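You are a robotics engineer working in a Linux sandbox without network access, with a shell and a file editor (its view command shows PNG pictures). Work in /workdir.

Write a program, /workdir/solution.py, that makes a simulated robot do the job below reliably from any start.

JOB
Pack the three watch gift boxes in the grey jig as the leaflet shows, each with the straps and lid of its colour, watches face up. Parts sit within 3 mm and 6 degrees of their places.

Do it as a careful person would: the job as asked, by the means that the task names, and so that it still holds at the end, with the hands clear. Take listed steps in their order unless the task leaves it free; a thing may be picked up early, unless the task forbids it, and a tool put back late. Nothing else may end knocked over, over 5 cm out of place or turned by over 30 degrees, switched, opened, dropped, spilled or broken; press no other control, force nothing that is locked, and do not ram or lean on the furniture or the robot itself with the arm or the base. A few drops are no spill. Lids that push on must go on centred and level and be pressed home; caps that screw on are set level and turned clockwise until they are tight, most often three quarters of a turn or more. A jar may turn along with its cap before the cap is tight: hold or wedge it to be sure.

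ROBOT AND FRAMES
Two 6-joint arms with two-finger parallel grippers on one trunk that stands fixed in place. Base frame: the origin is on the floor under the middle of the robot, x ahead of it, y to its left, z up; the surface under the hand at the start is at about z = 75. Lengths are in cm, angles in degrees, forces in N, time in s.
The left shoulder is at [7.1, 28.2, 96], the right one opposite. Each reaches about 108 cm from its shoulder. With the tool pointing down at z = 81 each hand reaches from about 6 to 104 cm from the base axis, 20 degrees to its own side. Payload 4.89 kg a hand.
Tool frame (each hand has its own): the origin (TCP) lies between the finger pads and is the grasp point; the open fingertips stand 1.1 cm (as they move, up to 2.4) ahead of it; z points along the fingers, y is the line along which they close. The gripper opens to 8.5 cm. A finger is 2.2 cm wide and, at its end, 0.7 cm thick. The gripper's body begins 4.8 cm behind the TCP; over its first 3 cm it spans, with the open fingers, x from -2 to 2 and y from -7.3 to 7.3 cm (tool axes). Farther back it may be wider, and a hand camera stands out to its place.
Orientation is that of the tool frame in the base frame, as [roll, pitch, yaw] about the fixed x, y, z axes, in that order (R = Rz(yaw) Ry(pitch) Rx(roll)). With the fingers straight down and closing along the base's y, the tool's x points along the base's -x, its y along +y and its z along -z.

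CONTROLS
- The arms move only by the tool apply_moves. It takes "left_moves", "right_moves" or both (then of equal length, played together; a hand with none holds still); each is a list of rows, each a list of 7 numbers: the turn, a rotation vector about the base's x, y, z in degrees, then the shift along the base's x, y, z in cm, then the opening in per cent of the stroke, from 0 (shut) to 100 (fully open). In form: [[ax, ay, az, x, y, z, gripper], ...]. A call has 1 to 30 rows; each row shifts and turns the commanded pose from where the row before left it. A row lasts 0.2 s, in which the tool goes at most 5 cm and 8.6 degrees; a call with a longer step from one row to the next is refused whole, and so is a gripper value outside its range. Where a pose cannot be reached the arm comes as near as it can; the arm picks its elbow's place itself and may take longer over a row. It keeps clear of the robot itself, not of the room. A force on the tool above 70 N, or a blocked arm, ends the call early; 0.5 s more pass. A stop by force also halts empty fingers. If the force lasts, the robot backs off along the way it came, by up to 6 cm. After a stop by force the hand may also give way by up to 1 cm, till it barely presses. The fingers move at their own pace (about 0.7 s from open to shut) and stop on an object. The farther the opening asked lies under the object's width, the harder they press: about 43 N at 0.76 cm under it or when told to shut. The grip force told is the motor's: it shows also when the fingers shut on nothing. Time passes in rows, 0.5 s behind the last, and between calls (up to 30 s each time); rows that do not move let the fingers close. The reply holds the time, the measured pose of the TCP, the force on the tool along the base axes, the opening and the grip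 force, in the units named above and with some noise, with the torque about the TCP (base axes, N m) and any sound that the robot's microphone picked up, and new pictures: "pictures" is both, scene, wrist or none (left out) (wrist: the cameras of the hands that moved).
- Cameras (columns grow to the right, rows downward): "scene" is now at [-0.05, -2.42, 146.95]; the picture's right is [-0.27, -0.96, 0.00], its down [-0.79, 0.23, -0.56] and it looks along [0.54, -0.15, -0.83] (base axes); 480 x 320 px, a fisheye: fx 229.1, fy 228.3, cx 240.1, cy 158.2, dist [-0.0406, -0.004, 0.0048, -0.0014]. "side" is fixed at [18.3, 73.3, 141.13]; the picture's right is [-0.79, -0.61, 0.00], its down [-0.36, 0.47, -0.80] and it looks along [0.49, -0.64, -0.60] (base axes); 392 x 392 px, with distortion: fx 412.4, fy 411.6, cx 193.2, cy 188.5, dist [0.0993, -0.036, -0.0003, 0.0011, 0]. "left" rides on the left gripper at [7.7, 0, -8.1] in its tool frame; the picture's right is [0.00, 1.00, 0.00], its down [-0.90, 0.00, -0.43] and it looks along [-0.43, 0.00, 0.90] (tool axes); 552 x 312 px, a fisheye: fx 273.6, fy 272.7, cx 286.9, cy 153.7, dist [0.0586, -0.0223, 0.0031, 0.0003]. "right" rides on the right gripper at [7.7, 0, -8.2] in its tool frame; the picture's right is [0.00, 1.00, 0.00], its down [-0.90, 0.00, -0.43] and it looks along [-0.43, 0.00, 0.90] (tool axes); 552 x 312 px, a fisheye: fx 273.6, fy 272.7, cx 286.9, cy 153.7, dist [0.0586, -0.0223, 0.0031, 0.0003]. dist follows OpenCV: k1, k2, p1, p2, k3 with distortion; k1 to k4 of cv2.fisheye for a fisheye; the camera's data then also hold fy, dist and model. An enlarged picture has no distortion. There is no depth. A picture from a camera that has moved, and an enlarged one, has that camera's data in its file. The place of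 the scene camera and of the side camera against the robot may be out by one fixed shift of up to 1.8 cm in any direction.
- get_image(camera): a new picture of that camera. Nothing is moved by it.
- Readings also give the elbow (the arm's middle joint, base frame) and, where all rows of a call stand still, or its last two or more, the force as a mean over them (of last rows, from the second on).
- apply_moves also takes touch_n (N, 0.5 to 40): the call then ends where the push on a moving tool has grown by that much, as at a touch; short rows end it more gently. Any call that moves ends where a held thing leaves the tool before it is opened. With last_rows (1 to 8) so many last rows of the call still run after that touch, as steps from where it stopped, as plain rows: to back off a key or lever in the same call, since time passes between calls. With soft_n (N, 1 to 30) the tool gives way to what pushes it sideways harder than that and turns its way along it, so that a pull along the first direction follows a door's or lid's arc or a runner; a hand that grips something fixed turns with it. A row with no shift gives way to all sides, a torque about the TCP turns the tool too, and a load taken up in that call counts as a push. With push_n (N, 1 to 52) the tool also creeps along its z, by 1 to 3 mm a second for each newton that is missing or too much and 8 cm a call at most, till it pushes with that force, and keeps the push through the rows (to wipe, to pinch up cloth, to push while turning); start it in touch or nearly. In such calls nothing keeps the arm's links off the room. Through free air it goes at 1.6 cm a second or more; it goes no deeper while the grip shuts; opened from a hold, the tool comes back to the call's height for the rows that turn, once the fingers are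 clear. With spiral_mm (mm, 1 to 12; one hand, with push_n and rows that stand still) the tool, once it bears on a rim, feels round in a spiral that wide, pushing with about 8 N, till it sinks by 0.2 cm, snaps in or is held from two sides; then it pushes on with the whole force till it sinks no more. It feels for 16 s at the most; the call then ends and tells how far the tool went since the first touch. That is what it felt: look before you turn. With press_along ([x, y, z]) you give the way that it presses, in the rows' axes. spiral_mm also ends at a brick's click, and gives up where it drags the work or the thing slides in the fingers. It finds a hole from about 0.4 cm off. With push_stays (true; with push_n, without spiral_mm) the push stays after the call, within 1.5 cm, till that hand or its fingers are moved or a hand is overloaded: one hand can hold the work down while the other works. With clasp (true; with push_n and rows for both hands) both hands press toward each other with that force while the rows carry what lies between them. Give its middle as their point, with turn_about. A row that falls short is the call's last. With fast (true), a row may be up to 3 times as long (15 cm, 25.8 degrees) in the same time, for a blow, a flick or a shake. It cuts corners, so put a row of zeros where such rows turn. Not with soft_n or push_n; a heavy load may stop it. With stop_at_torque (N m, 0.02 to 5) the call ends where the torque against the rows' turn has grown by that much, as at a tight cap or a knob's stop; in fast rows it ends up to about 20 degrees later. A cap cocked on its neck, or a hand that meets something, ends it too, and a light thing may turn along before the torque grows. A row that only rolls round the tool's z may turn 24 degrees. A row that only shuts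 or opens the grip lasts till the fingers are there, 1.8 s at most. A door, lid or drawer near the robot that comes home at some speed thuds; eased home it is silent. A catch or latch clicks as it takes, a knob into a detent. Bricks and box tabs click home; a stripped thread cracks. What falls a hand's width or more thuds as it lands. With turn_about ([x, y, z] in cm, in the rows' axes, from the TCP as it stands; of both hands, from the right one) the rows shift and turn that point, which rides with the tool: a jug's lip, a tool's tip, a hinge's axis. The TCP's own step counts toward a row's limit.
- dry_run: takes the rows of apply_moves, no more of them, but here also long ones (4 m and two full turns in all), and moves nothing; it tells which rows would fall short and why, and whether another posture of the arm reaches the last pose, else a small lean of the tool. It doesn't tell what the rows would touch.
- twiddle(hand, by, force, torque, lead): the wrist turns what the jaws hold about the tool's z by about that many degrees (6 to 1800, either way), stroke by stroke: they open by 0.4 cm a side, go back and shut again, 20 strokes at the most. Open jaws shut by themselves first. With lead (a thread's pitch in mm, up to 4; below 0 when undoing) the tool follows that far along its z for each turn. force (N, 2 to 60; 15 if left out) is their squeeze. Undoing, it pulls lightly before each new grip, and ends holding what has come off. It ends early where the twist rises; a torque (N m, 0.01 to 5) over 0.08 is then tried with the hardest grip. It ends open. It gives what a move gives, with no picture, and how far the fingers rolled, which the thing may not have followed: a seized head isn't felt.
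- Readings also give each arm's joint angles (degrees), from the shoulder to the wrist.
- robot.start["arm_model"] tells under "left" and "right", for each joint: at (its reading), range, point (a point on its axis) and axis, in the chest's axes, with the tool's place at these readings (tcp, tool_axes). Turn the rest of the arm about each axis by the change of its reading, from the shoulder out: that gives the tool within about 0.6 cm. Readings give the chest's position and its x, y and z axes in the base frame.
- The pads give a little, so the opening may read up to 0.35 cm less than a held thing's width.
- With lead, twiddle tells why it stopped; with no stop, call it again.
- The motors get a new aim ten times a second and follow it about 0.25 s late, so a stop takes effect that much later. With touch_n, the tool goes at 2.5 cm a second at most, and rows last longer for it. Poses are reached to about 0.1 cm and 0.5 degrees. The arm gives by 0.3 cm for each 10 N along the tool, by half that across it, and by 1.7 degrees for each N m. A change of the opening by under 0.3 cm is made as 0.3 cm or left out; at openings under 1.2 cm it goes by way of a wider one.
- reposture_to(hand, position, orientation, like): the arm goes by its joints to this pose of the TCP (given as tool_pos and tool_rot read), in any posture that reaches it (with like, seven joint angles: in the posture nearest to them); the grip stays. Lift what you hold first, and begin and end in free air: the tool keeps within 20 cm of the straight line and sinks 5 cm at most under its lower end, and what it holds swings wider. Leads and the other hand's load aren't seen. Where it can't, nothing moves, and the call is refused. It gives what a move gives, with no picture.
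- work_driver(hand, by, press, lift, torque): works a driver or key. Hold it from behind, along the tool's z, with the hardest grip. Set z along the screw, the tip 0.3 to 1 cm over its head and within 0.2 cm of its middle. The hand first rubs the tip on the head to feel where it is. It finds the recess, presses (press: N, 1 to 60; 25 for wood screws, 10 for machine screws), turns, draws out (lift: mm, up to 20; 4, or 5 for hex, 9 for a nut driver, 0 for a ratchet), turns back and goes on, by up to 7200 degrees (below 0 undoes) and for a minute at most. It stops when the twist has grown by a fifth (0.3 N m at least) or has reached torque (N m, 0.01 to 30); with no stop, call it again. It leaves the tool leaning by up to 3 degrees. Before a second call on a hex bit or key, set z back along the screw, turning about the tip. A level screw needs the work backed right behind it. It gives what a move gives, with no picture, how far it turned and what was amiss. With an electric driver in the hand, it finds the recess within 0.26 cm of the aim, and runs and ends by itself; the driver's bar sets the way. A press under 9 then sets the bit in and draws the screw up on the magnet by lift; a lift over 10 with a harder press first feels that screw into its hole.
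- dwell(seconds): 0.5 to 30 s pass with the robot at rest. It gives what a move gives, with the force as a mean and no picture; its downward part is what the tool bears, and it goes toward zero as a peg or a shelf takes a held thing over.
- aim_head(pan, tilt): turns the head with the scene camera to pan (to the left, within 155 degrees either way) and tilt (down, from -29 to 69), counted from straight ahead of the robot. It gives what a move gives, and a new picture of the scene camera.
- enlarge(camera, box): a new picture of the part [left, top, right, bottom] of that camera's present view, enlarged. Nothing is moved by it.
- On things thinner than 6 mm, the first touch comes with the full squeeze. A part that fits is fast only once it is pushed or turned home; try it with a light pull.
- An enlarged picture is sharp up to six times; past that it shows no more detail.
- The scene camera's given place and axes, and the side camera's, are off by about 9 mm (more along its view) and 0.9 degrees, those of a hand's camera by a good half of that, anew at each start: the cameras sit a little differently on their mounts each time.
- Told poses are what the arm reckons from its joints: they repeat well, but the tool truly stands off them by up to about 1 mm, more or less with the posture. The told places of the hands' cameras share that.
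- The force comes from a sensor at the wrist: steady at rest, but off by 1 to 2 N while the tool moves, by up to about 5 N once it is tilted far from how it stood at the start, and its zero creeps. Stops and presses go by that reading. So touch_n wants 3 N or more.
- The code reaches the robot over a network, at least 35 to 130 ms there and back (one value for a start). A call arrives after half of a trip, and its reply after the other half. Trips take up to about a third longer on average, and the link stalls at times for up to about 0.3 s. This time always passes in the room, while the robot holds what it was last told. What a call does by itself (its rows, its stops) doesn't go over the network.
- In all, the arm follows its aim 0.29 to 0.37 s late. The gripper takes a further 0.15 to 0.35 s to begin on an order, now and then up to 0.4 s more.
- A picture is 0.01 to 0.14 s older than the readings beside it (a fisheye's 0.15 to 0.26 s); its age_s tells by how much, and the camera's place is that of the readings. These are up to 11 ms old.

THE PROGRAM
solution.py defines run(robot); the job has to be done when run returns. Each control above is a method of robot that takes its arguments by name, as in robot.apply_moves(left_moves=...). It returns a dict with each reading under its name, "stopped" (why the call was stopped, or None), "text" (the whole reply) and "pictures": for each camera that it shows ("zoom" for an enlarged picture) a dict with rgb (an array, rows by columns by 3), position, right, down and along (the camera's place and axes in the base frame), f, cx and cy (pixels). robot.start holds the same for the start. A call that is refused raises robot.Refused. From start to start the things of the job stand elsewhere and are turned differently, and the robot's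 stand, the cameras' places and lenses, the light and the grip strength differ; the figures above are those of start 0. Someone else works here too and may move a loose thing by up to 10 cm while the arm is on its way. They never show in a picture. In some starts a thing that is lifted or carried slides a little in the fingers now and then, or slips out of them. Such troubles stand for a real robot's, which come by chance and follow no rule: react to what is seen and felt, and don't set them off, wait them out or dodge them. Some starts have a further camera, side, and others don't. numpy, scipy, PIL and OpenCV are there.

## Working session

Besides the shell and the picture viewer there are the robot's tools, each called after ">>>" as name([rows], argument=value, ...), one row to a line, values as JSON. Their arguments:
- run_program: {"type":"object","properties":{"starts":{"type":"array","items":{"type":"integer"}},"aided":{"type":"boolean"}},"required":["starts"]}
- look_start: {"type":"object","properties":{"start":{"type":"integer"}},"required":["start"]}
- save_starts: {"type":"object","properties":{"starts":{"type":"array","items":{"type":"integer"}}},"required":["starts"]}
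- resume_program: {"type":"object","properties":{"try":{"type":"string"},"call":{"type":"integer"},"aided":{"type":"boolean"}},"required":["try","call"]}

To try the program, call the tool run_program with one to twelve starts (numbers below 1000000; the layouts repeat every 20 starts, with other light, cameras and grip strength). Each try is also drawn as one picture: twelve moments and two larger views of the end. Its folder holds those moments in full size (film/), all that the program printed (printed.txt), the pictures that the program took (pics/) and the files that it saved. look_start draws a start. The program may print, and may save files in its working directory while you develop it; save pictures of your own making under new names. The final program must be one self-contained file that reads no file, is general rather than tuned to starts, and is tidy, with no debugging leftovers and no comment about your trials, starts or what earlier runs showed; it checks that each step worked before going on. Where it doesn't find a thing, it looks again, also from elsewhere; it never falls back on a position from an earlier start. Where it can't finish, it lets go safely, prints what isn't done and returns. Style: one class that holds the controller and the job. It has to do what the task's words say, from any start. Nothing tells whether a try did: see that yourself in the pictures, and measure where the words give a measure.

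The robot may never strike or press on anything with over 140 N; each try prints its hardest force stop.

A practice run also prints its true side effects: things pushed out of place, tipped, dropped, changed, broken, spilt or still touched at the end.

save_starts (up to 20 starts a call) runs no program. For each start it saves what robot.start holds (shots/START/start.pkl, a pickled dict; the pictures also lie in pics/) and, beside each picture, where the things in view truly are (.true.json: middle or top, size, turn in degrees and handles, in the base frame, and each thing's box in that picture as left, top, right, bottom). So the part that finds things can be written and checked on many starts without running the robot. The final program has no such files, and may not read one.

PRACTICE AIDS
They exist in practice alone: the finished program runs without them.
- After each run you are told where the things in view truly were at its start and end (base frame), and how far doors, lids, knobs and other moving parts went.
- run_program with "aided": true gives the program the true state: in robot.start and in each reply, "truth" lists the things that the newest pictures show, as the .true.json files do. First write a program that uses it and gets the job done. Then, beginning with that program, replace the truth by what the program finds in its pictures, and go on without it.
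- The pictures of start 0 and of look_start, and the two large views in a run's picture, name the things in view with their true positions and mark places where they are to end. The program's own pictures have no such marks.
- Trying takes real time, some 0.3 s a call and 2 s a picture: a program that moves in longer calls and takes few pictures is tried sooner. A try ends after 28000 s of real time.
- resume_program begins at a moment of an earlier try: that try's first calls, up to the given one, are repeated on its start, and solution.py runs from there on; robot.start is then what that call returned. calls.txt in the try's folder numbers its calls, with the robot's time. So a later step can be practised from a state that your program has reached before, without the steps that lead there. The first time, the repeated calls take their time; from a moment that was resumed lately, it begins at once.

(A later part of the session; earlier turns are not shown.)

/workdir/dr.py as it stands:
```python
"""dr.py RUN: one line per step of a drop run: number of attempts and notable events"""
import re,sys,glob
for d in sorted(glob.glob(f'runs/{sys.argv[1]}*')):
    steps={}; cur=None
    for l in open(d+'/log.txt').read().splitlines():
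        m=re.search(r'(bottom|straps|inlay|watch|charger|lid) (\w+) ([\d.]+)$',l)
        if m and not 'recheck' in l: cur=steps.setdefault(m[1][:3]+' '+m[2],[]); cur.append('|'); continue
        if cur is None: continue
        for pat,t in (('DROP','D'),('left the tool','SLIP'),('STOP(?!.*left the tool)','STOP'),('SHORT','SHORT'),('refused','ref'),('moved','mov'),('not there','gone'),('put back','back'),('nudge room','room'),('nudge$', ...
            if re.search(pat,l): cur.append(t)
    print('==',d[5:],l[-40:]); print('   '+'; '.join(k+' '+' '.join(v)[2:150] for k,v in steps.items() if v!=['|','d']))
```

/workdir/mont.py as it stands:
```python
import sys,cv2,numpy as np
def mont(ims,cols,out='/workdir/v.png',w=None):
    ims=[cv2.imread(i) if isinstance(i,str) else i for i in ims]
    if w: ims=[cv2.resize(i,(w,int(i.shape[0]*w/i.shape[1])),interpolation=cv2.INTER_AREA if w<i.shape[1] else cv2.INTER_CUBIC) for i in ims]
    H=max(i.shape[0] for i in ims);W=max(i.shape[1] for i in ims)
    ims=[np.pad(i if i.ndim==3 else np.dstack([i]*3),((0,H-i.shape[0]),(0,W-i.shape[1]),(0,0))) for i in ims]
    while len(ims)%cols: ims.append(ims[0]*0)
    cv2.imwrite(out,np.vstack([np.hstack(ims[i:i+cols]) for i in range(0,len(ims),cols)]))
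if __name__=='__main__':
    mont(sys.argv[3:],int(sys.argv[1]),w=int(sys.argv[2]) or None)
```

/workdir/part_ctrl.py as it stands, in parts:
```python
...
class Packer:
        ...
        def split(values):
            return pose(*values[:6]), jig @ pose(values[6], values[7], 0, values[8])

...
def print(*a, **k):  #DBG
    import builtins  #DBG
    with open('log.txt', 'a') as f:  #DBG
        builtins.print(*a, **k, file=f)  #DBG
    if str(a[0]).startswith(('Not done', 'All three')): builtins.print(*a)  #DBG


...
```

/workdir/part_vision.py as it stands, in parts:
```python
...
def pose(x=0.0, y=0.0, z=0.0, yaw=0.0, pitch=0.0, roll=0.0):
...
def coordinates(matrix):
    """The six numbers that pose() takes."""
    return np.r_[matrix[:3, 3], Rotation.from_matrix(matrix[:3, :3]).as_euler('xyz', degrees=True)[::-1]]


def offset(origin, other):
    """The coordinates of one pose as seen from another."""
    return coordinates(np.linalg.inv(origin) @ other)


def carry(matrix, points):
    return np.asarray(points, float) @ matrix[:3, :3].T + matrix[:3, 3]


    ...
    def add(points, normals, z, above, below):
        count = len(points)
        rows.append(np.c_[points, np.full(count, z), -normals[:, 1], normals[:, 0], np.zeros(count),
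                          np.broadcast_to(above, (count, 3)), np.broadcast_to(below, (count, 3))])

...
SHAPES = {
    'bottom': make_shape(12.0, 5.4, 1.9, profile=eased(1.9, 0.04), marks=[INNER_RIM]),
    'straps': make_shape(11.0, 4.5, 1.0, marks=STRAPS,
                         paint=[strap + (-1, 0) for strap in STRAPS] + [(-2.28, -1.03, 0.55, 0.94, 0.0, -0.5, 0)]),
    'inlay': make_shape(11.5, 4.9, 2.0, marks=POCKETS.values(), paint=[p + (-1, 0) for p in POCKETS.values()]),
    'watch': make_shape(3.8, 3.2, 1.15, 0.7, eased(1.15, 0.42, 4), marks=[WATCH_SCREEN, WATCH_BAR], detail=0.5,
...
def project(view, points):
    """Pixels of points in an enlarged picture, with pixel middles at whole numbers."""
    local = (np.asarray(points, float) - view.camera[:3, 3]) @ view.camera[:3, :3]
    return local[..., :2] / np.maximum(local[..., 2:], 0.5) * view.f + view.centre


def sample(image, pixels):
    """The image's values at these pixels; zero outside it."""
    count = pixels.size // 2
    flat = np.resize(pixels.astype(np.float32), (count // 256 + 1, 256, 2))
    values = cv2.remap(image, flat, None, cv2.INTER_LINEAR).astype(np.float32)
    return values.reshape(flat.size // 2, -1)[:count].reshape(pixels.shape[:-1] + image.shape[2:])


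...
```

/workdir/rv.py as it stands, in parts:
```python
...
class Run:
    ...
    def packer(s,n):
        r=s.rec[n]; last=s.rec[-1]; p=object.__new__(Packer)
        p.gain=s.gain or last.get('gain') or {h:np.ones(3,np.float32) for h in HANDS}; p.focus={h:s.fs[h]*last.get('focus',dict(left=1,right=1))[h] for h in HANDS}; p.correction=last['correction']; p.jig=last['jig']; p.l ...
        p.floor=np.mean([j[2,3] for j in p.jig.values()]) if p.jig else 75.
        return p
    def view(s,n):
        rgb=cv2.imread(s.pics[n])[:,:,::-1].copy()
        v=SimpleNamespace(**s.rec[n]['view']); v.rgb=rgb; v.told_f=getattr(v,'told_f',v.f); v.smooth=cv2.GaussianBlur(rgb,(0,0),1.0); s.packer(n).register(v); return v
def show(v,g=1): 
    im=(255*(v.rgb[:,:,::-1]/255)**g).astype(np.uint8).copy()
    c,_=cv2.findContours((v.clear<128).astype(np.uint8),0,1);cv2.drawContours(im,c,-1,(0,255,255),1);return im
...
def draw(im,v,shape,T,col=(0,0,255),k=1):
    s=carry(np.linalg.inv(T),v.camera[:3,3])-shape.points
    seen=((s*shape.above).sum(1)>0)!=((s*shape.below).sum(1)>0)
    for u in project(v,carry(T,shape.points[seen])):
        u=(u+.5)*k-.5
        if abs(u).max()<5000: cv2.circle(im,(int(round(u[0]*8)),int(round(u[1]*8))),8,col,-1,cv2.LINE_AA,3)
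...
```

>>> run_program(starts=[318,319,326,327,328,329])

```text
start 318: the program ran to its end; ended at 835 s after 507 calls; force stops 0; side effects: none; picture: runs/027_start318/film.png
truly, at the start (base frame, cm): black box bottom middle [48.1, 21.4, 75.9], turned 43.0 degrees; black strap pack middle [52.4, -56.1, 75.5], turned 96.0 degrees; brown box inlay middle [74.6, -36.9, 76.0], turned -98.0 degrees; finished smartwatch middle [53.9, -6.9, 75.6], turned -35.0 degrees; round white charger middle [52.7, 0.1, 75.5], turned 2.0 degrees; black box lid middle [81.4, 40.8, 76.2], turned -174.0 degrees; pink box bottom middle [51.4, 41.5, 75.9], turned 4.0 degrees; pink strap pack middle [78.2, -50.2, 75.5], turned 5.0 degrees; brown box inlay middle [65.6, -45.3, 76.0], turned -95.0 degrees; finished smartwatch middle [56.3, -27.1, 75.6], turned -146.0 degrees; round white charger middle [45.9, -17.8, 75.5], turned 6.0 degrees; pink box lid middle [71.1, 12.7, 76.2], turned -93.0 degrees; blue box bottom middle [48.9, 7.7, 75.9], turned -74.0 degrees; blue strap pack middle [51.6, -38.4, 75.5], turned -63.0 degrees; brown box inlay middle [65.7, -59.8, 76.0], turned -132.0 degrees; finished smartwatch middle [78.6, -14.1, 75.6], turned -163.0 degrees
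truly, at the end (base frame, cm): black box bottom middle [67.6, -0.5, 76.5], turned 90.0 degrees; black strap pack middle [67.6, -0.5, 76.3], turned -92.0 degrees; brown box inlay middle [67.5, -0.5, 77.8], turned -90.0 degrees; finished smartwatch middle [69.9, -10.0, 78.9], turned -90.0 degrees; round white charger middle [64.5, -19.5, 78.9], turned -11.0 degrees; black box lid middle [67.5, -0.6, 78.7], turned -90.0 degrees; pink box bottom middle [67.4, -10.0, 76.5], turned 90.0 degrees; pink strap pack middle [67.4, -10.0, 76.3], turned -89.0 degrees; brown box inlay middle [67.5, -19.5, 77.8], turned -90.0 degrees; finished smartwatch middle [69.9, -19.4, 78.9], turned -90.0 degrees; round white charger middle [64.4, -10.1, 78.9], turned 8.0 degrees; pink box lid middle [67.4, -10.1, 78.7], turned -90.0 degrees; blue box bottom middle [67.5, -19.5, 76.5], turned -90.0 degrees; blue strap pack middle [67.5, -19.5, 76.3], turned -92.0 degrees; brown box inlay middle [67.4, -10.0, 77.8], turned -90.0 degrees; finished smartwatch middle [70.0, -0.5, 78.9], turned -90.0 degrees
All three boxes are packed.

start 319: the program ran to its end; ended at 876 s after 516 calls; force stops 0; side effects: none; picture: runs/027_start319/film.png
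truly, at the start (base frame, cm): black box bottom middle [53.2, 36.7, 75.9], turned -78.0 degrees; black strap pack middle [52.7, -15.6, 75.5], turned -79.0 degrees; brown box inlay middle [75.6, -22.9, 76.0], turned -96.0 degrees; finished smartwatch middle [47.8, 4.6, 75.6], turned -171.0 degrees; round white charger middle [45.3, 15.1, 75.5], turned 47.0 degrees; black box lid middle [81.3, 32.5, 76.2], turned 154.0 degrees; pink box bottom middle [65.4, 46.8, 75.9], turned -82.0 degrees; pink strap pack middle [70.9, -52.1, 75.5], turned 102.0 degrees; brown box inlay middle [65.6, -31.5, 76.0], turned -73.0 degrees; finished smartwatch middle [53.3, 2.0, 75.6], turned 14.0 degrees; round white charger middle [79.9, 2.9, 75.5], turned 42.0 degrees; pink box lid middle [73.2, 19.4, 76.2], turned -108.0 degrees; blue box bottom middle [54.0, 16.0, 75.9], turned 171.0 degrees; blue strap pack middle [64.9, -44.1, 75.5], turned 93.0 degrees; brown box inlay middle [51.1, -44.7, 76.0], turned 162.0 degrees; finished smartwatch middle [50.0, -6.4, 75.6], turned -101.0 degrees
truly, at the end (base frame, cm): black box bottom middle [67.6, 9.4, 76.5], turned -90.0 degrees; black strap pack middle [67.6, 9.4, 76.3], turned -90.0 degrees; brown box inlay middle [67.4, -9.5, 77.8], turned -90.0 degrees; finished smartwatch middle [69.9, 9.5, 78.9], turned -90.0 degrees; round white charger middle [64.6, 0.1, 78.9], turned 47.0 degrees; black box lid middle [67.5, 9.5, 78.7], turned 90.0 degrees; pink box bottom middle [67.5, 0.0, 76.5], turned -90.0 degrees; pink strap pack middle [67.5, 0.1, 76.3], turned -89.0 degrees; brown box inlay middle [67.5, 9.5, 77.8], turned -90.0 degrees; finished smartwatch middle [69.8, -9.5, 78.9], turned -90.0 degrees; round white charger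 middle [64.5, 9.5, 78.9], turned 41.0 degrees; pink box lid middle [67.6, 0.0, 78.7], turned -90.0 degrees; blue box bottom middle [67.4, -9.5, 76.5], turned 90.0 degrees; blue strap pack middle [67.4, -9.5, 76.3], turned -90.0 degrees; brown box inlay middle [67.6, 0.0, 77.8], turned -90.0 degrees; finished smartwatch middle [70.0, 0.1, 78.9], turned -90.0 degrees
All three boxes are packed.

start 326: the program ran to its end; ended at 855 s after 481 calls; force stops 0; side effects: none; picture: runs/027_start326/film.png
truly, at the start (base frame, cm): black box bottom middle [58.5, 33.0, 75.9], turned -17.0 degrees; black strap pack middle [49.4, -45.7, 75.5], turned 120.0 degrees; brown box inlay middle [71.8, -22.3, 76.0], turned -116.0 degrees; finished smartwatch middle [82.1, -5.6, 75.6], turned 85.0 degrees; round white charger middle [44.9, 41.9, 75.5], turned -94.0 degrees; black box lid middle [79.3, 41.5, 76.2], turned -122.0 degrees; pink box bottom middle [53.5, 50.2, 75.9], turned 13.0 degrees; pink strap pack middle [49.2, -15.0, 75.5], turned 92.0 degrees; brown box inlay middle [79.6, -37.4, 76.0], turned 75.0 degrees; finished smartwatch middle [53.5, -8.3, 75.6], turned 160.0 degrees; round white charger middle [42.9, 16.2, 75.5], turned 118.0 degrees; pink box lid middle [77.5, 20.5, 76.2], turned -93.0 degrees; blue box bottom middle [51.6, 17.4, 75.9], turned 166.0 degrees; blue strap pack middle [51.3, -33.9, 75.5], turned -135.0 degrees; brown box inlay middle [65.9, -41.1, 76.0], turned 137.0 degrees; finished smartwatch middle [57.4, -24.8, 75.6], turned -178.0 degrees
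truly, at the end (base frame, cm): black box bottom middle [67.5, 9.4, 76.5], turned -90.0 degrees; black strap pack middle [67.5, 9.5, 76.3], turned -89.0 degrees; brown box inlay middle [67.4, 0.0, 77.8], turned -90.0 degrees; finished smartwatch middle [69.9, 9.4, 78.9], turned -90.0 degrees; round white charger middle [64.5, 9.4, 78.9], turned -96.0 degrees; black box lid middle [67.5, 9.4, 78.7], turned -90.0 degrees; pink box bottom middle [67.4, 0.0, 76.5], turned 90.0 degrees; pink strap pack middle [67.5, 0.1, 76.3], turned -90.0 degrees; brown box inlay middle [67.5, -9.4, 77.8], turned -90.0 degrees; finished smartwatch middle [70.0, -9.4, 78.9], turned -90.0 degrees; round white charger middle [64.6, -9.5, 78.9], turned 120.0 degrees; pink box lid middle [67.4, 0.0, 78.7], turned -90.0 degrees; blue box bottom middle [67.5, -9.5, 76.5], turned 90.0 degrees; blue strap pack middle [67.6, -9.5, 76.3], turned -92.0 degrees; brown box inlay middle [67.5, 9.4, 77.8], turned -90.0 degrees; finished smartwatch middle [69.8, 0.0, 78.9], turned -90.0 degrees
All three boxes are packed.

start 327: the program ran to its end; ended at 796 s after 498 calls; force stops 0; side effects: none; picture: runs/027_start327/film.png
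truly, at the start (base frame, cm): black box bottom middle [57.3, 21.9, 75.9], turned 171.0 degrees; black strap pack middle [44.8, -45.4, 75.5], turned 60.0 degrees; brown box inlay middle [63.1, -33.6, 76.0], turned -16.0 degrees; finished smartwatch middle [53.3, 10.7, 75.6], turned -7.0 degrees; round white charger middle [39.7, 21.0, 75.5], turned 125.0 degrees; black box lid middle [62.4, 37.5, 76.2], turned 91.0 degrees; pink box bottom middle [43.0, 33.6, 75.9], turned -131.0 degrees; pink strap pack middle [37.8, -33.4, 75.5], turned -132.0 degrees; brown box inlay middle [67.1, -60.8, 76.0], turned -123.0 degrees; finished smartwatch middle [39.8, -7.3, 75.6], turned 117.0 degrees; round white charger middle [44.3, -12.9, 75.5], turned -92.0 degrees; pink box lid middle [69.3, 10.8, 76.2], turned 15.0 degrees; blue box bottom middle [40.4, 8.5, 75.9], turned -119.0 degrees; blue strap pack middle [49.1, -61.4, 75.5], turned -98.0 degrees; brown box inlay middle [61.1, -45.5, 76.0], turned 90.0 degrees; finished smartwatch middle [70.2, -3.1, 75.6], turned 3.0 degrees
truly, at the end (base frame, cm): black box bottom middle [57.5, -0.5, 76.5], turned 90.0 degrees; black strap pack middle [57.5, -0.5, 76.3], turned -90.0 degrees; brown box inlay middle [57.5, -10.0, 77.8], turned -90.0 degrees; finished smartwatch middle [60.0, -19.5, 78.9], turned -89.0 degrees; round white charger middle [54.5, -0.6, 78.9], turned 125.0 degrees; black box lid middle [57.5, -0.5, 78.7], turned 90.0 degrees; pink box bottom middle [57.4, -10.0, 76.5], turned -90.0 degrees; pink strap pack middle [57.5, -10.1, 76.3], turned -90.0 degrees; brown box inlay middle [57.6, -19.5, 77.8], turned -89.0 degrees; finished smartwatch middle [59.9, -0.5, 78.9], turned -90.0 degrees; round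 white charger middle [54.6, -19.5, 78.9], turned -92.0 degrees; pink box lid middle [57.5, -10.0, 78.7], turned 90.0 degrees; blue box bottom middle [57.5, -19.5, 76.5], turned -90.0 degrees; blue strap pack middle [57.7, -19.4, 76.3], turned -91.0 degrees; brown box inlay middle [57.5, -0.5, 77.8], turned -90.0 degrees; finished smartwatch middle [59.9, -10.0, 78.9], turned -90.0 degrees
All three boxes are packed.

start 328: the program ran to its end; ended at 770 s after 470 calls; force stops 0; side effects: none; picture: runs/027_start328/film.png
truly, at the start (base frame, cm): black box bottom middle [76.6, 38.2, 75.9], turned -104.0 degrees; black strap pack middle [58.7, -48.5, 75.5], turned 177.0 degrees; brown box inlay middle [77.7, -30.7, 76.0], turned 8.0 degrees; finished smartwatch middle [49.5, 11.2, 75.6], turned 99.0 degrees; round white charger middle [56.3, -24.4, 75.5], turned -76.0 degrees; black box lid middle [59.8, 36.7, 76.2], turned 96.0 degrees; pink box bottom middle [47.4, 28.5, 75.9], turned 1.0 degrees; pink strap pack middle [63.5, -31.9, 75.5], turned -78.0 degrees; brown box inlay middle [68.8, -43.0, 76.0], turned -93.0 degrees; finished smartwatch middle [78.8, -13.1, 75.6], turned 100.0 degrees; round white charger middle [59.4, 12.7, 75.5], turned 71.0 degrees; pink box lid middle [74.8, 11.8, 76.2], turned -114.0 degrees; blue box bottom middle [49.7, -6.0, 75.9], turned 27.0 degrees; blue strap pack middle [48.9, -39.5, 75.5], turned -90.0 degrees; brown box inlay middle [77.9, -54.6, 76.0], turned 147.0 degrees; finished smartwatch middle [78.5, -19.5, 75.6], turned 19.0 degrees
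truly, at the end (base frame, cm): black box bottom middle [67.4, -0.6, 76.5], turned -90.0 degrees; black strap pack middle [67.4, -0.6, 76.3], turned -90.0 degrees; brown box inlay middle [67.5, -19.5, 77.8], turned -91.0 degrees; finished smartwatch middle [69.8, -10.0, 78.9], turned -90.0 degrees; round white charger middle [64.4, -0.5, 78.9], turned -78.0 degrees; black box lid middle [67.4, -0.6, 78.7], turned 90.0 degrees; pink box bottom middle [67.4, -10.0, 76.5], turned 90.0 degrees; pink strap pack middle [67.4, -10.0, 76.3], turned -90.0 degrees; brown box inlay middle [67.4, -10.0, 77.8], turned -90.0 degrees; finished smartwatch middle [69.9, -19.5, 78.9], turned -91.0 degrees; round white charger middle [64.5, -10.0, 78.9], turned 72.0 degrees; pink box lid middle [67.3, -10.0, 78.7], turned -90.0 degrees; blue box bottom middle [67.5, -19.5, 76.5], turned 90.0 degrees; blue strap pack middle [67.5, -19.4, 76.3], turned -90.0 degrees; brown box inlay middle [67.4, -0.6, 77.8], turned -90.0 degrees; finished smartwatch middle [69.8, -0.6, 78.9], turned -90.0 degrees
All three boxes are packed.

start 329: the program ran to its end; ended at 772 s after 446 calls; force stops 0; side effects: none; picture: runs/027_start329/film.png
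truly, at the start (base frame, cm): black box bottom middle [51.5, 43.3, 75.9], turned -59.0 degrees; black strap pack middle [52.6, -34.1, 75.5], turned 130.0 degrees; brown box inlay middle [75.0, -11.2, 76.0], turned 88.0 degrees; finished smartwatch middle [53.5, 21.0, 75.6], turned -9.0 degrees; round white charger middle [43.3, 14.4, 75.5], turned -103.0 degrees; black box lid middle [80.2, 44.4, 76.2], turned 29.0 degrees; pink box bottom middle [49.0, 61.8, 75.9], turned 142.0 degrees; pink strap pack middle [49.4, -5.1, 75.5], turned -9.0 degrees; brown box inlay middle [75.4, -21.1, 76.0], turned -83.0 degrees; finished smartwatch middle [49.1, 8.1, 75.6], turned -149.0 degrees; round white charger middle [56.5, 0.3, 75.5], turned 168.0 degrees; pink box lid middle [78.3, 26.5, 76.2], turned -2.0 degrees; blue box bottom middle [52.7, 31.5, 75.9], turned -101.0 degrees; blue strap pack middle [48.1, -22.7, 75.5], turned -113.0 degrees; brown box inlay middle [74.6, -31.9, 76.0], turned -43.0 degrees; finished smartwatch middle [59.7, -14.7, 75.6], turned 118.0 degrees
truly, at the end (base frame, cm): black box bottom middle [67.6, 19.5, 76.5], turned -90.0 degrees; black strap pack middle [67.6, 19.6, 76.3], turned -90.0 degrees; brown box inlay middle [67.5, 0.4, 77.8], turned -90.0 degrees; finished smartwatch middle [70.0, 0.4, 78.9], turned -90.0 degrees; round white charger middle [64.6, 19.5, 78.9], turned -102.0 degrees; black box lid middle [67.6, 19.5, 78.7], turned 90.0 degrees; pink box bottom middle [67.5, 10.0, 76.5], turned 90.0 degrees; pink strap pack middle [67.5, 10.0, 76.3], turned -90.0 degrees; brown box inlay middle [67.6, 19.5, 77.8], turned -90.0 degrees; finished smartwatch middle [69.9, 10.0, 78.9], turned -90.0 degrees; round white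 charger middle [64.5, 10.0, 78.9], turned 168.0 degrees; pink box lid middle [67.5, 10.0, 78.7], turned -90.0 degrees; blue box bottom middle [67.5, 0.5, 76.5], turned -90.0 degrees; blue strap pack middle [67.5, 0.4, 76.3], turned -90.0 degrees; brown box inlay middle [67.5, 10.0, 77.8], turned -90.0 degrees; finished smartwatch middle [70.0, 19.4, 78.9], turned -90.0 degrees
All three boxes are packed.
```

```bash
cd /workdir && export OMP_NUM_THREADS=1 && mkdir -p good027 && cp part_*.py good027/; python3 dr.py 027; python3 stats.py 027 -q -s | cut -c1-150 | grep -E "^(base|inspect|down)"
```

```text
== 027_start318 All three boxes are packed.
   str blue d d; inl blue d tipped d; cha black mov gone | d; cha blue SLIP flat | d
== 027_start319 All three boxes are packed.
   bot black mov d; str blue SLIP askew | d; inl pink d tipped d askew | d; cha pink d d
== 027_start326 All three boxes are packed.
   inl pink d askew | d; cha black mov gone | d
== 027_start327 All three boxes are packed.
   inl pink d askew | d; lid pink d d d d d
== 027_start328 All three boxes are packed.
   inl blue SLIP flat | d
== 027_start329 All three boxes are packed.
   bot blue mov d; str blue d d
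base charger 43 med [0.01 0.   0.   0.7 ] sd [0.02 0.02 0.08] minsup 0.57
base inlay 26 med [0.02 0.   0.01 0.83] sd [0.12 0.02 0.08] minsup 0.00
base lid 22 med [-0.03  0.   -0.02  0.81] sd [0.02 0.01 0.07] minsup 0.65
base straps 41 med [0.  0.  0.  0.8] sd [0.04 0.03 0.05] minsup 0.00
base watch 36 med [0.   0.   0.   0.73] sd [0.02 0.02 0.04] minsup 0.54
down bottom 18 med [ 0.01 -0.01 -0.06  0.01 -0.04 -0.06  8.15] sd [0.02 0.03 0.04 0.13 0.15 0.15] minsup 4.60
down charger 19 med [ 0.02 -0.02  0.25 -0.04  0.    0.   17.9 ] sd [0.04 0.04 0.05 0.1  0.07 0.1 ] minsup 16.70
down inlay 23 med [ 0.02  0.   -0.03  0.05 -0.07  0.    8.9 ] sd [0.03 0.03 0.12 0.13 0.18 0.11] minsup 6.80
down lid 22 med [ 0.01 -0.01 -0.03  0.07 -0.15 -0.01  9.95] sd [0.04 0.03 0.45 0.17 0.16 0.13] minsup 7.60
down straps 20 med [ 0.01  0.01  1.58 -0.06  0.04  0.02  8.5 ] sd [0.03 0.04 0.16 0.18 0.2  0.17] minsup 7.10
down watch 18 med [ 0.01  0.01  0.25  0.03 -0.07  0.01 17.5 ] sd [0.03 0.04 0.09 0.14 0.22 0.13] minsup 16.70
inspect bottom 18 med [-0.01 -0.03 -0.03 -0.01 -0.21 -0.01  0.74] sd [0.03 0.04 0.02 0.16 0.22 0.06] minsup 0.69
inspect charger 24 med [ 0.02 -0.01  0.01  0.    0.02 -0.08  0.88] sd [0.06 0.05 0.06 0.06 0.47 0.25] minsup 0.59
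inspect inlay 36 med [-0.06  0.01  0.04  0.03  0.09  0.02  0.9 ] sd [0.05 0.03 0.1  0.39 0.93 0.11] minsup 0.78
inspect lid 18 med [ 0.01 -0.03 -0.04  0.07 -0.11 -0.07  0.91] sd [0.05 0.03 0.02 0.2  0.2  0.13] minsup 0.83
inspect straps 21 med [ 0.    0.02 -0.02 -0.1  -0.28  0.09  0.93] sd [0.03 0.05 0.02 0.81 0.07 0.06] minsup 0.70
inspect watch 18 med [ 0.01  0.01  0.05 -0.02 -0.51  0.04  0.58] sd [0.05 0.04 0.07 0.19 0.5  0.52] minsup 0.52
```

```bash
cd /workdir && cat > sh.sh <<'E'
#!/bin/bash
# sh.sh RUNDIR "kind colour" N : compact log excerpt
grep -m1 -A$3 "$2" runs/$1*/log.txt | sed -E 's/ +/ /g; s/\[ /[/g; s/ or \[.*//; s/([ [-])0\./\1./g; s/\[v([0-9]+)\]/v\1/g' | grep -v -E "route \[\]|grip [0-9]" | cut -c1-125
E
chmod +x sh.sh; ./sh.sh 027_start318 "inlay blue" 14; ./sh.sh 027_start319 "inlay pink" 30; ./sh.sh 027_start326 "inlay pink" 24;  ./sh.sh 027_start327 "inlay pink" 13; ./sh.sh 027_start327 "lid pink" 24
```

```text
inlay blue 409.8
 v80 seen right [65.58 -45.28 74.96 -4.91] .94 .94 grasp [. -. .] 6.0 -.7
 v82 first [.03 -.02 -. -.12 -.38 -.03] .74
 route [[9.0, -10.0]]
 v83 held [.02 . -.01 .02 -.05 -. ] .76
 v84 base [.07 -.02 .01] .94 .3
 down [.02 -.02 .15 . .07 .16] short 0 True [.2, .6, 1.1] 8.6
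 v85 held [.07 . .02 -.07 -2.72 -. ] .8
 nudge: tipped .45
 v86 held [-.01 . . -.01 -.04 -. ] .72
 v87 base [-. .01 -.03] .79 .3
 down [.01 .07 -.04 -.06 .21 -.25] short 0 True [-.1, .1, 1.8] 8.4
 v88 held [.02 -. -. -.06 -.63 -. ] .82
inlay pink 429.0
 v83 seen right [51.07 -44.68 74.98 -108.36] .86 .95 grasp [-. . .] 6.0 .4
 v85 first [.01 -.01 -.03 .15 -.43 .04] .8
 route [[-11.0, .0]]
 v86 held [.02 -. -.01 . .07 . ] .79
 v87 base [.06 -.03 .03] .86 .3
 down [.06 -.01 .12 .2 -.15 .24] short 0 True [.3, -.7, -.2] 7.5
 v88 held [.02 -. .01 -.08 -1.99 . ] .67 SLID [.06 -. .01 . -2.69 -.06] .82 7.5
 nudge: tipped .42
 v89 held [-. . .01 . .03 . ] .79
 v90 base [.29 -.02 .29] .75 .3
 down [. .04 .14 .2 .18 .08] short 0 True [.5, .0, .4] 7.2
 v91 held [-.02 -. -.01 .05 1.77 -. ] .84
 v92 level [-.09 .01 .25 .22 2.48 -.03] .9 free [-.09 .01 .25 .22 2.49 -.02] .9
 inspect [-.09 .01 .25 .22 2.48 -.03] .9 .9
 v93 v94 v95 stray upright ([67.4, .1, 77.1, .0, 2.5, -.0], .84, .95, False) [67.5 . ]
 v96 level [-.12 .03 .29 .17 2.56 -.1 ] .9 free [-.12 .03 .29 .17 2.58 -.1 ] .91
 inspect [-.12 .03 .29 .17 2.56 -.1 ] .9 .91
inlay pink 487.4
 v97 seen right [67.4 .05 77.07 .08 2.73 -.09] .9 .91 grasp [. . .] 6.0 -.8
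 v99 first [.07 -.02 -.07 .11 -.62 .06] .82
 v100 held [-.01 . .01 -.02 .02 . ] .8
 v101 base [.01 .03 .2 ] .83 .3
 down [-.01 .05 -.05 -.04 -.27 -.03] short 0 True [.0, -1.0, .3] 7.3
 v102 held [.01 -. -.01 .04 -.32 . ] .83
 v103 level [-.03 .04 .03 .03 .12 -.06] .82 free [-.03 .04 .03 .03 .14 -.12] .82
 inspect [-.03 .04 .03 .03 .12 -.06] .82 .92
inlay pink 382.6
 v71 seen right [71.82 -22.32 74.95 -26.13] .89 .92 grasp [. -. .] 6.0 -.5
 v73 first [.04 .01 .01 -.01 -.33 .03] .75
 route [[9.0, -17.0], [9.0, .0]]
 v74 held [.05 -.01 -.04 -.03 -.07 . ] .74
 v75 base [.01 -.02 -.02] .83 .3
 down [.02 -.02 .15 .1 .2 .14] short 0 True [1.2, .4, .1] 9.1
 v76 held [-. -. -.03 -.02 1.58 . ] .79
 v77 level [-.11 .01 .28 .03 2.53 .07] .79 free [-.11 .02 .28 .03 2.56 .12] .8
 inspect [-.11 .01 .28 .03 2.53 .07] .79 .93
 v78 v79 v80 stray upright ([67.4, .0, 76.9, -.4, 2.3, -.1], .78, .96, False) [67.5 . ]
 v81 level [-.11 . .28 -. 2.58 .06] .8 free [-.11 . .29 -. 2.62 .09] .8
 inspect [-.11 . .28 -. 2.58 .06] .8 .94
inlay pink 432.3
 v82 seen right [67.35 .04 77. -.38 2.81 .17] .8 .94 grasp [. -. .] 6.0 -.6
 v84 first [.15 -.01 -.1 .14 -1.04 -. ] .73
 v85 held [-. . .01 -.02 .08 -. ] .73
 v86 base [-.02 .01 .04] .82 .3
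 down [.05 . .07 .05 -.05 -.03] short 0 True [.9, .0, -1.2] 7.4
 v87 held [. -. .02 .04 -.49 . ] .79
 v88 level [.01 .03 .03 .04 -.06 -.04] .79 free [.01 .03 .04 .04 -.05 -.04] .79
 inspect [.01 .03 .03 .04 -.06 -.04] .79 .94
inlay pink 352.7
 v71 seen right [63.13 -33.63 74.99 74.03] .92 .94 grasp [-. . .] 6.0 .0
 v73 first [.05 -.01 -.03 -.02 -.58 -.01] .75
 route [[9.0, -17.0], [9.0, -.0]]
 v74 held [.05 -. -.03 -.14 -.09 -. ] .72
 v75 base [.37 . -.03] .83 .3
 down [-. . .17 -.1 .13 -.11] short 0 True [1.2, .0, .4] 10.2
 v76 held [-.01 . -.01 -.01 1.42 . ] .79
 v77 level [-.07 -.05 .27 -.01 2.36 .01] .9 free [-.07 -.05 .27 -.01 2.38 . ] .9
 inspect [-.07 -.05 .27 -.01 2.36 .01] .9 .91
 v78 v79 v80 stray upright ([57.4, -10.1, 77.0, .1, 2.2, -.5], .87, .95, False) [57.4 -10.1]
 v81 level [-.08 -.01 .28 -.02 2.39 .07] .89 free [-.08 -.01 .28 -.02 2.42 .08] .89
 inspect [-.08 -.01 .28 -.02 2.39 .07] .89 .91
lid pink 690.0
 v166 seen left [69.28 10.72 74.99 104.82] .96 .91 grasp [. 180. .] 6.5 .0
 v168 first [-.06 .03 -.02 -.03 .19 .07] .83
 route [[9.0, -.0]]
 v169 held [-.02 -. -.01 .02 .2 .01] .78
 v170 base [-.05 -.02 -.05] .78 .3
 down [-.01 -.06 1.16 -.2 .1 -.08] short 0 True [.1, .1, .6] 12.9
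 v171 held [-.01 . -. -. .29 .01] .78
 v172 base [.03 -. .01] .71 .3
 down [-.05 -. 1.02 -.22 -.18 -.08] short 0 True [.7, -.5, -.3] 13.1
 v173 held [-.01 . .02 .05 1.44 . ] .78
 v174 base [.03 .02 -.32] .8 .3
 down [-.05 .04 1.15 .14 -.22 -.09] short 0 True [1.2, -.1, .7] 12.7
 v175 held [-.01 . . . .23 . ] .79
 v176 base [.03 .01 -.02] .81 .3
 down [.01 -.01 1.15 .17 -.15 . ] short 0 True [.6, .2, 1.3] 12.9
 v177 held [. -. . -.01 .02 . ] .79
 v178 base [-.02 -. .03] .79 .3
 down [.07 -.02 -.13 .02 -.27 -.1 ] short 0 False [.3, .3, 2.4] 13.1
 v179 held [-. . -.01 .04 -.09 . ] .9
```

```bash
cd /workdir && export OMP_NUM_THREADS=1 && python3 - <<'E'
from rv import *
ims=[]
for name,n in (('027_start327',75),('027_start319',87),('027_start326',75)):
    r=Run(name); v=r.view(n); p=r.packer(n); nest=p.nests[1]; im=show(v,.8)
    draw(im,v,SHAPES['bottom'],p.jig[v.name]@nest.packed['bottom']); ims.append(im[:330])
    print(name,offset(nest.place,nest.packed['bottom'])[[0,1,3]], (v.camera[:3,3]-(p.jig[v.name]@nest.place)[:3,3]))
cv2.imwrite('v.png',np.hstack(ims))
E
```

```text
027_start327 [-0.06 -0.07  0.04] [-6.01 -0.24 16.44]
027_start319 [-0.04  0.06 -0.08] [-6.04  0.56 16.19]
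027_start326 [-0.04  0.04 -0.34] [-5.97  0.5  16.06]
```

View /workdir/v.png

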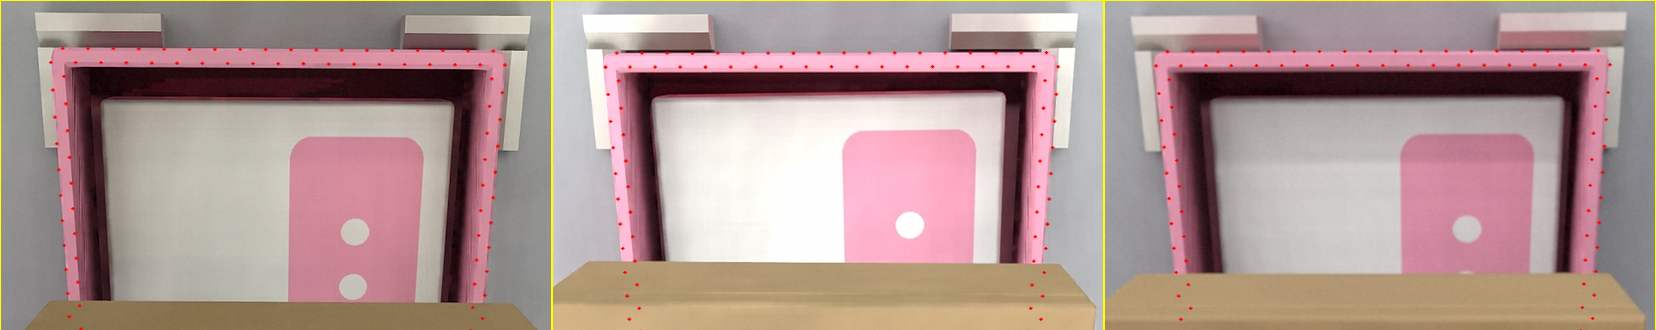

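```bash
cd /workdir && export OMP_NUM_THREADS=1 && cat > t11.py <<'E'
from rv import *
import re
for d in sorted(glob.glob('runs/027*'))+sorted(glob.glob('runs/022*'))[:2]:
    r=Run(d[5:]); L=open(d+'/log.txt').read()
    ns=[int(n) for n in re.findall(r'\[v(\d+)\] +base',L)]
    seen=set()
    for n in ns:
        h=r.rec[n]['held']
        if not h or h.kind!='inlay': continue
        p=r.packer(n); v=r.view(n); J=p.jig[v.name]
        nest=min(p.nests,key=lambda q:abs((J@q.place)[1,3]-v.hand[1,3]))
        if nest.colour in seen: continue
        seen.add(nest.colour)
        B=J@nest.packed['bottom']; B=pose(*B[:3,3],(coordinates(B)[3]+90)%180-90)
        def edges(P,axis):
            prof=sample(v.rgb,project(v,carry(B,P))).mean(1); s=np.linalg.norm(gaussian_filter1d(prof,2.5,axis=0,order=1),axis=1)*2
            k=[i for i in range(3,len(s)-3) if s[i]==s[max(i-6,0):i+7].max() and s[i]>1.0]
            return ' '.join('%.2f(%d)'%(axis[i],s[i]) for i in k)
        xs=np.arange(-6.2,-5.6,.005); ys=np.arange(2.3,2.9,.005)
        a=edges(np.array([[(x,y,1.9) for y in np.linspace(-.8,.8,20)] for x in xs]),xs)
        b=[edges(np.array([[(x,s*y,1.9) for x in np.linspace(-5.3,-4.6,20)] for y in ys]),ys) for s in (-1,1)]
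        print(d[-3:],nest.colour[:3],'cam %.1f'%carry(np.linalg.inv(B),v.camera[:3,3])[0],a,'|',b[0],'|',b[1])
E
python3 t11.py
```

```text
318 bla cam -5.9 -6.10(1) -5.94(21) -5.74(11) | 2.45(1) 2.54(8) 2.68(28) 2.81(6) | 2.34(1) 2.54(9) 2.69(35) 2.84(11)
318 pin cam -5.9 -6.14(1) -6.00(21) -5.79(45) | 2.40(8) 2.54(21) 2.69(11) 2.77(1) 2.87(8) | 2.34(9) 2.40(6) 2.47(7) 2.54(8) 2.69(8) 2.85(11)
318 blu cam -6.0 -6.14(1) -5.99(15) -5.78(36) | 2.41(5) 2.56(15) 2.71(18) 2.80(1) 2.87(7) | 2.32(10) 2.51(8) 2.66(25) 2.85(10)
319 bla cam -6.0 -6.01(35) -5.81(26) | 2.34(3) 2.45(1) 2.54(25) 2.69(57) 2.78(9) | 2.38(6) 2.47(4) 2.54(16) 2.69(45) 2.76(18) 2.87(1)
319 pin cam -6.0 -6.18(1) -6.00(31) -5.80(82) | 2.38(14) 2.46(9) 2.57(34) 2.72(11) | 2.36(27) 2.45(18) 2.66(22) 2.88(15)
319 blu cam -5.9 -6.01(24) -5.81(59) | 2.33(9) 2.43(5) 2.52(30) 2.66(37) 2.74(2) 2.83(11) | 2.40(23) 2.50(10) 2.56(11) 2.72(25) 2.84(1)
326 bla cam -5.9 -6.17(1) -6.00(25) -5.85(11) -5.80(9) | 2.33(2) 2.43(1) 2.52(13) 2.66(35) 2.74(7) | 2.39(4) 2.56(9) 2.71(17) 2.78(14) 2.86(3)
326 pin cam -5.9 -6.17(1) -6.00(21) -5.84(24) -5.79(38) | 2.37(8) 2.45(6) 2.56(26) 2.71(22) | 2.37(22) 2.66(16) 2.85(7)
326 blu cam 5.9 -5.68(3) -5.62(3) | 2.31(3) 2.67(1) | 2.65(5) 2.72(2) 2.83(12)
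327 bla cam -6.1 -6.11(1) -6.03(35) -5.87(14) -5.82(10) | 2.38(2) 2.46(2) 2.55(15) 2.70(32) 2.80(1) 2.87(1) | 2.35(4) 2.54(13) 2.68(53) 2.83(9)
327 pin cam -5.9 -6.01(31) -5.81(67) -5.69(3) | 2.38(12) 2.45(8) 2.54(32) 2.69(15) 2.84(13) | 2.35(16) 2.46(9) 2.54(9) 2.69(20) 2.76(17)
327 blu cam -6.0 -6.04(20) -5.84(56) | 2.36(6) 2.44(7) 2.52(30) 2.68(25) 2.79(1) 2.87(7) | 2.38(19) 2.49(7) 2.56(5) 2.72(29) 2.83(1)
328 bla cam -6.0 -6.05(18) -5.85(13) | 2.32(1) 2.43(1) 2.51(10) 2.66(36) 2.77(6) | 2.40(3) 2.48(2) 2.57(9) 2.72(18) 2.83(2)
328 pin cam -5.9 -6.14(1) -6.01(29) -5.80(49) | 2.34(10) 2.43(5) 2.52(28) 2.67(16) 2.78(8) | 2.39(20) 2.49(12) 2.71(23) 2.79(15) 2.87(1)
328 blu cam -5.9 -6.05(20) -5.84(43) -5.62(5) | 2.32(7) 2.43(4) 2.51(25) 2.66(30) 2.79(7) 2.87(1) | 2.40(18) 2.56(4) 2.72(17) 2.79(13) 2.87(2)
329 bla cam -6.0 -6.03(22) -5.83(14) | 2.38(1) 2.45(1) 2.54(19) 2.69(40) 2.81(7) | 2.40(5) 2.54(7) 2.69(24) 2.74(12) 2.81(1) 2.87(1)
329 pin cam -5.9 -6.02(28) -5.81(58) | 2.34(9) 2.41(6) 2.46(5) 2.53(34) 2.68(16) 2.78(9) | 2.32(8) 2.41(26) 2.69(24) 2.82(15)
329 blu cam -6.0 -6.06(15) -5.85(39) -5.64(27) | 2.37(6) 2.45(4) 2.56(26) 2.70(23) 2.83(5) | 2.38(16) 2.68(16) 2.77(11) 2.84(1)
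300 bla cam -4.8 -5.99(27) -5.84(12) -5.72(2) | 2.39(1) 2.44(1) 2.53(12) 2.68(37) 2.78(9) | 2.38(3) 2.46(1) 2.55(8) 2.71(18) 2.74(17)
300 pin cam -4.7 -6.01(23) -5.86(22) -5.76(14) | 2.35(9) 2.43(5) 2.53(24) 2.68(12) 2.79(11) | 2.39(16) 2.50(7) 2.71(21) 2.78(15) 2.86(2)
300 blu cam -4.7 -6.03(18) -5.87(17) -5.76(10) | 2.39(6) 2.47(3) 2.55(22) 2.70(22) 2.78(2) 2.88(8) | 2.35(12) 2.53(4) 2.69(25) 2.76(2) 2.87(11)
301 bla cam -4.6 -6.14(44) -5.99(23) -5.84(7) -5.76(3) | 2.38(2) 2.45(1) 2.53(10) 2.71(23) | 2.41(1) 2.47(1) 2.56(11) 2.71(44) 2.82(11)
301 pin cam -4.6 -6.00(19) -5.85(16) -5.72(16) | 2.39(9) 2.46(6) 2.54(21) 2.69(10) 2.85(11) | 2.36(12) 2.47(8) 2.54(9) 2.68(17) 2.73(16) 2.80(1) 2.85(1)
301 blu cam -4.7 -6.00(15) -5.84(11) -5.72(10) | 2.42(5) 2.57(18) 2.75(22) 2.82(2) | 2.35(8) 2.45(4) 2.52(8) 2.67(23) 2.76(1) 2.83(9)
```

```bash
cd /workdir && export OMP_NUM_THREADS=1 && cat > t12.py <<'E'
import re,glob,sys,numpy as np
PR=eval(sys.argv[1]); R={}
for d in sorted(sum((glob.glob('runs/'+a+'*') for a in sys.argv[2:]),[])):
    L=open(d+'/log.txt').read().splitlines(); k=0
    for i,l in enumerate(L):
        m=re.search(r'(bottom|straps|inlay|watch|charger|lid) (\w+) ([\d.]+)$',l)
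        if m and 'recheck' not in l: kind=m[1]; k=0; col=m[2]
        m=re.search(r'down \[(.*?)\] short ([\d.]+)',l)
        if m:
            v=np.array(m[1].split(),float); p=PR[min(k,len(PR)-1)]; k+=1
            h=re.search(r'held \[(.*?)\]',L[i+1]); pit=float(h[1].split()[4]) if h else 0
            if 'route' in L[i+1]:
                h=re.search(r'held \[(.*?)\]',L[i+2]); pit=float(h[1].split()[4]) if h else 0
            ok=v[2]-float(m[2])<0.11
            R.setdefault(kind,[]).append((v[0]+p[0],v[1]+p[1],ok,pit,d[-3:]+col[:3],k))
for kind in ('bottom','inlay','lid'):
    A=R[kind]; ok=np.array([a[:2] for a in A if a[2] and a[5]==1])
    print(kind,'first-try ok',len(ok),'of',sum(a[5]==1 for a in A),'mean',ok.mean(0).round(3),'x range',np.percentile(ok[:,0],[0,10,90,100]).round(2))
    print('  ',' '.join('%s%d(%.2f %.2f %s)'%(a[4] if a[5]==1 else '',a[5],a[0],a[1],'OK' if a[2] else '%.1f'%a[3]) for a in A if (not a[2] or a[5]>1) and a[5]<7))
E
python3 t12.py "((0,0),(0,0),(0,.1),(0,-.1),(.1,0),(-.1,0),(.1,.1))" 022 023 025 026_start316 026_start319 027
```

```text
bottom first-try ok 58 of 59 mean [ 0.019 -0.016] x range [-0.04 -0.01  0.05  0.08]
   300pin1(-0.06 0.01 1.2) 2(0.00 0.00 0.3) 3(0.02 0.12 0.6) 4(0.04 -0.03 -1.1) 5(0.06 -0.03 0.4) 6(-0.07 0.02 -0.8)
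inlay first-try ok 48 of 63 mean [0.028 0.018] x range [-0.02 -0.01  0.07  0.1 ]
   301bla1(0.02 0.00 1.8) 306blu1(0.00 -0.01 1.8) 309pin1(0.02 -0.02 0.7) 309blu1(-0.03 0.04 2.1) 310pin1(-0.04 -0.04 1.0) 315pin1(0.00 0.06 2.1) 317blu1(0.03 0.03 -0.7) 2(0.07 0.05 OK) 318blu1(0.02 -0.02 -2.7) 2(0.01 0.07 OK) 319pin1(0.06 -0.01 -2.0) 2(0.00 0.04 1.8) 326bla1(0.03 -0.03 1.6) 326pin1(0.02 -0.02 1.6) 326blu1(-0.01 0.07 -1.8) 327pin1(0.00 0.00 1.4) 328bla1(0.00 -0.05 1.5) 329pin1(0.05 0.05 1.7)
lid first-try ok 48 of 52 mean [0.016 0.002] x range [-0.07 -0.03  0.06  0.1 ]
   301blu1(0.08 -0.03 -0.0) 2(0.07 0.01 OK) 302bla1(-0.07 -0.06 -0.3) 2(0.06 -0.05 OK) 303bla1(0.07 -0.06 1.5) 2(0.06 0.02 0.1) 3(-0.01 0.04 OK) 327pin1(-0.01 -0.06 0.3) 2(-0.05 0.00 1.4) 3(-0.05 0.14 0.2) 4(0.01 -0.11 0.0) 5(0.17 -0.02 OK)
```

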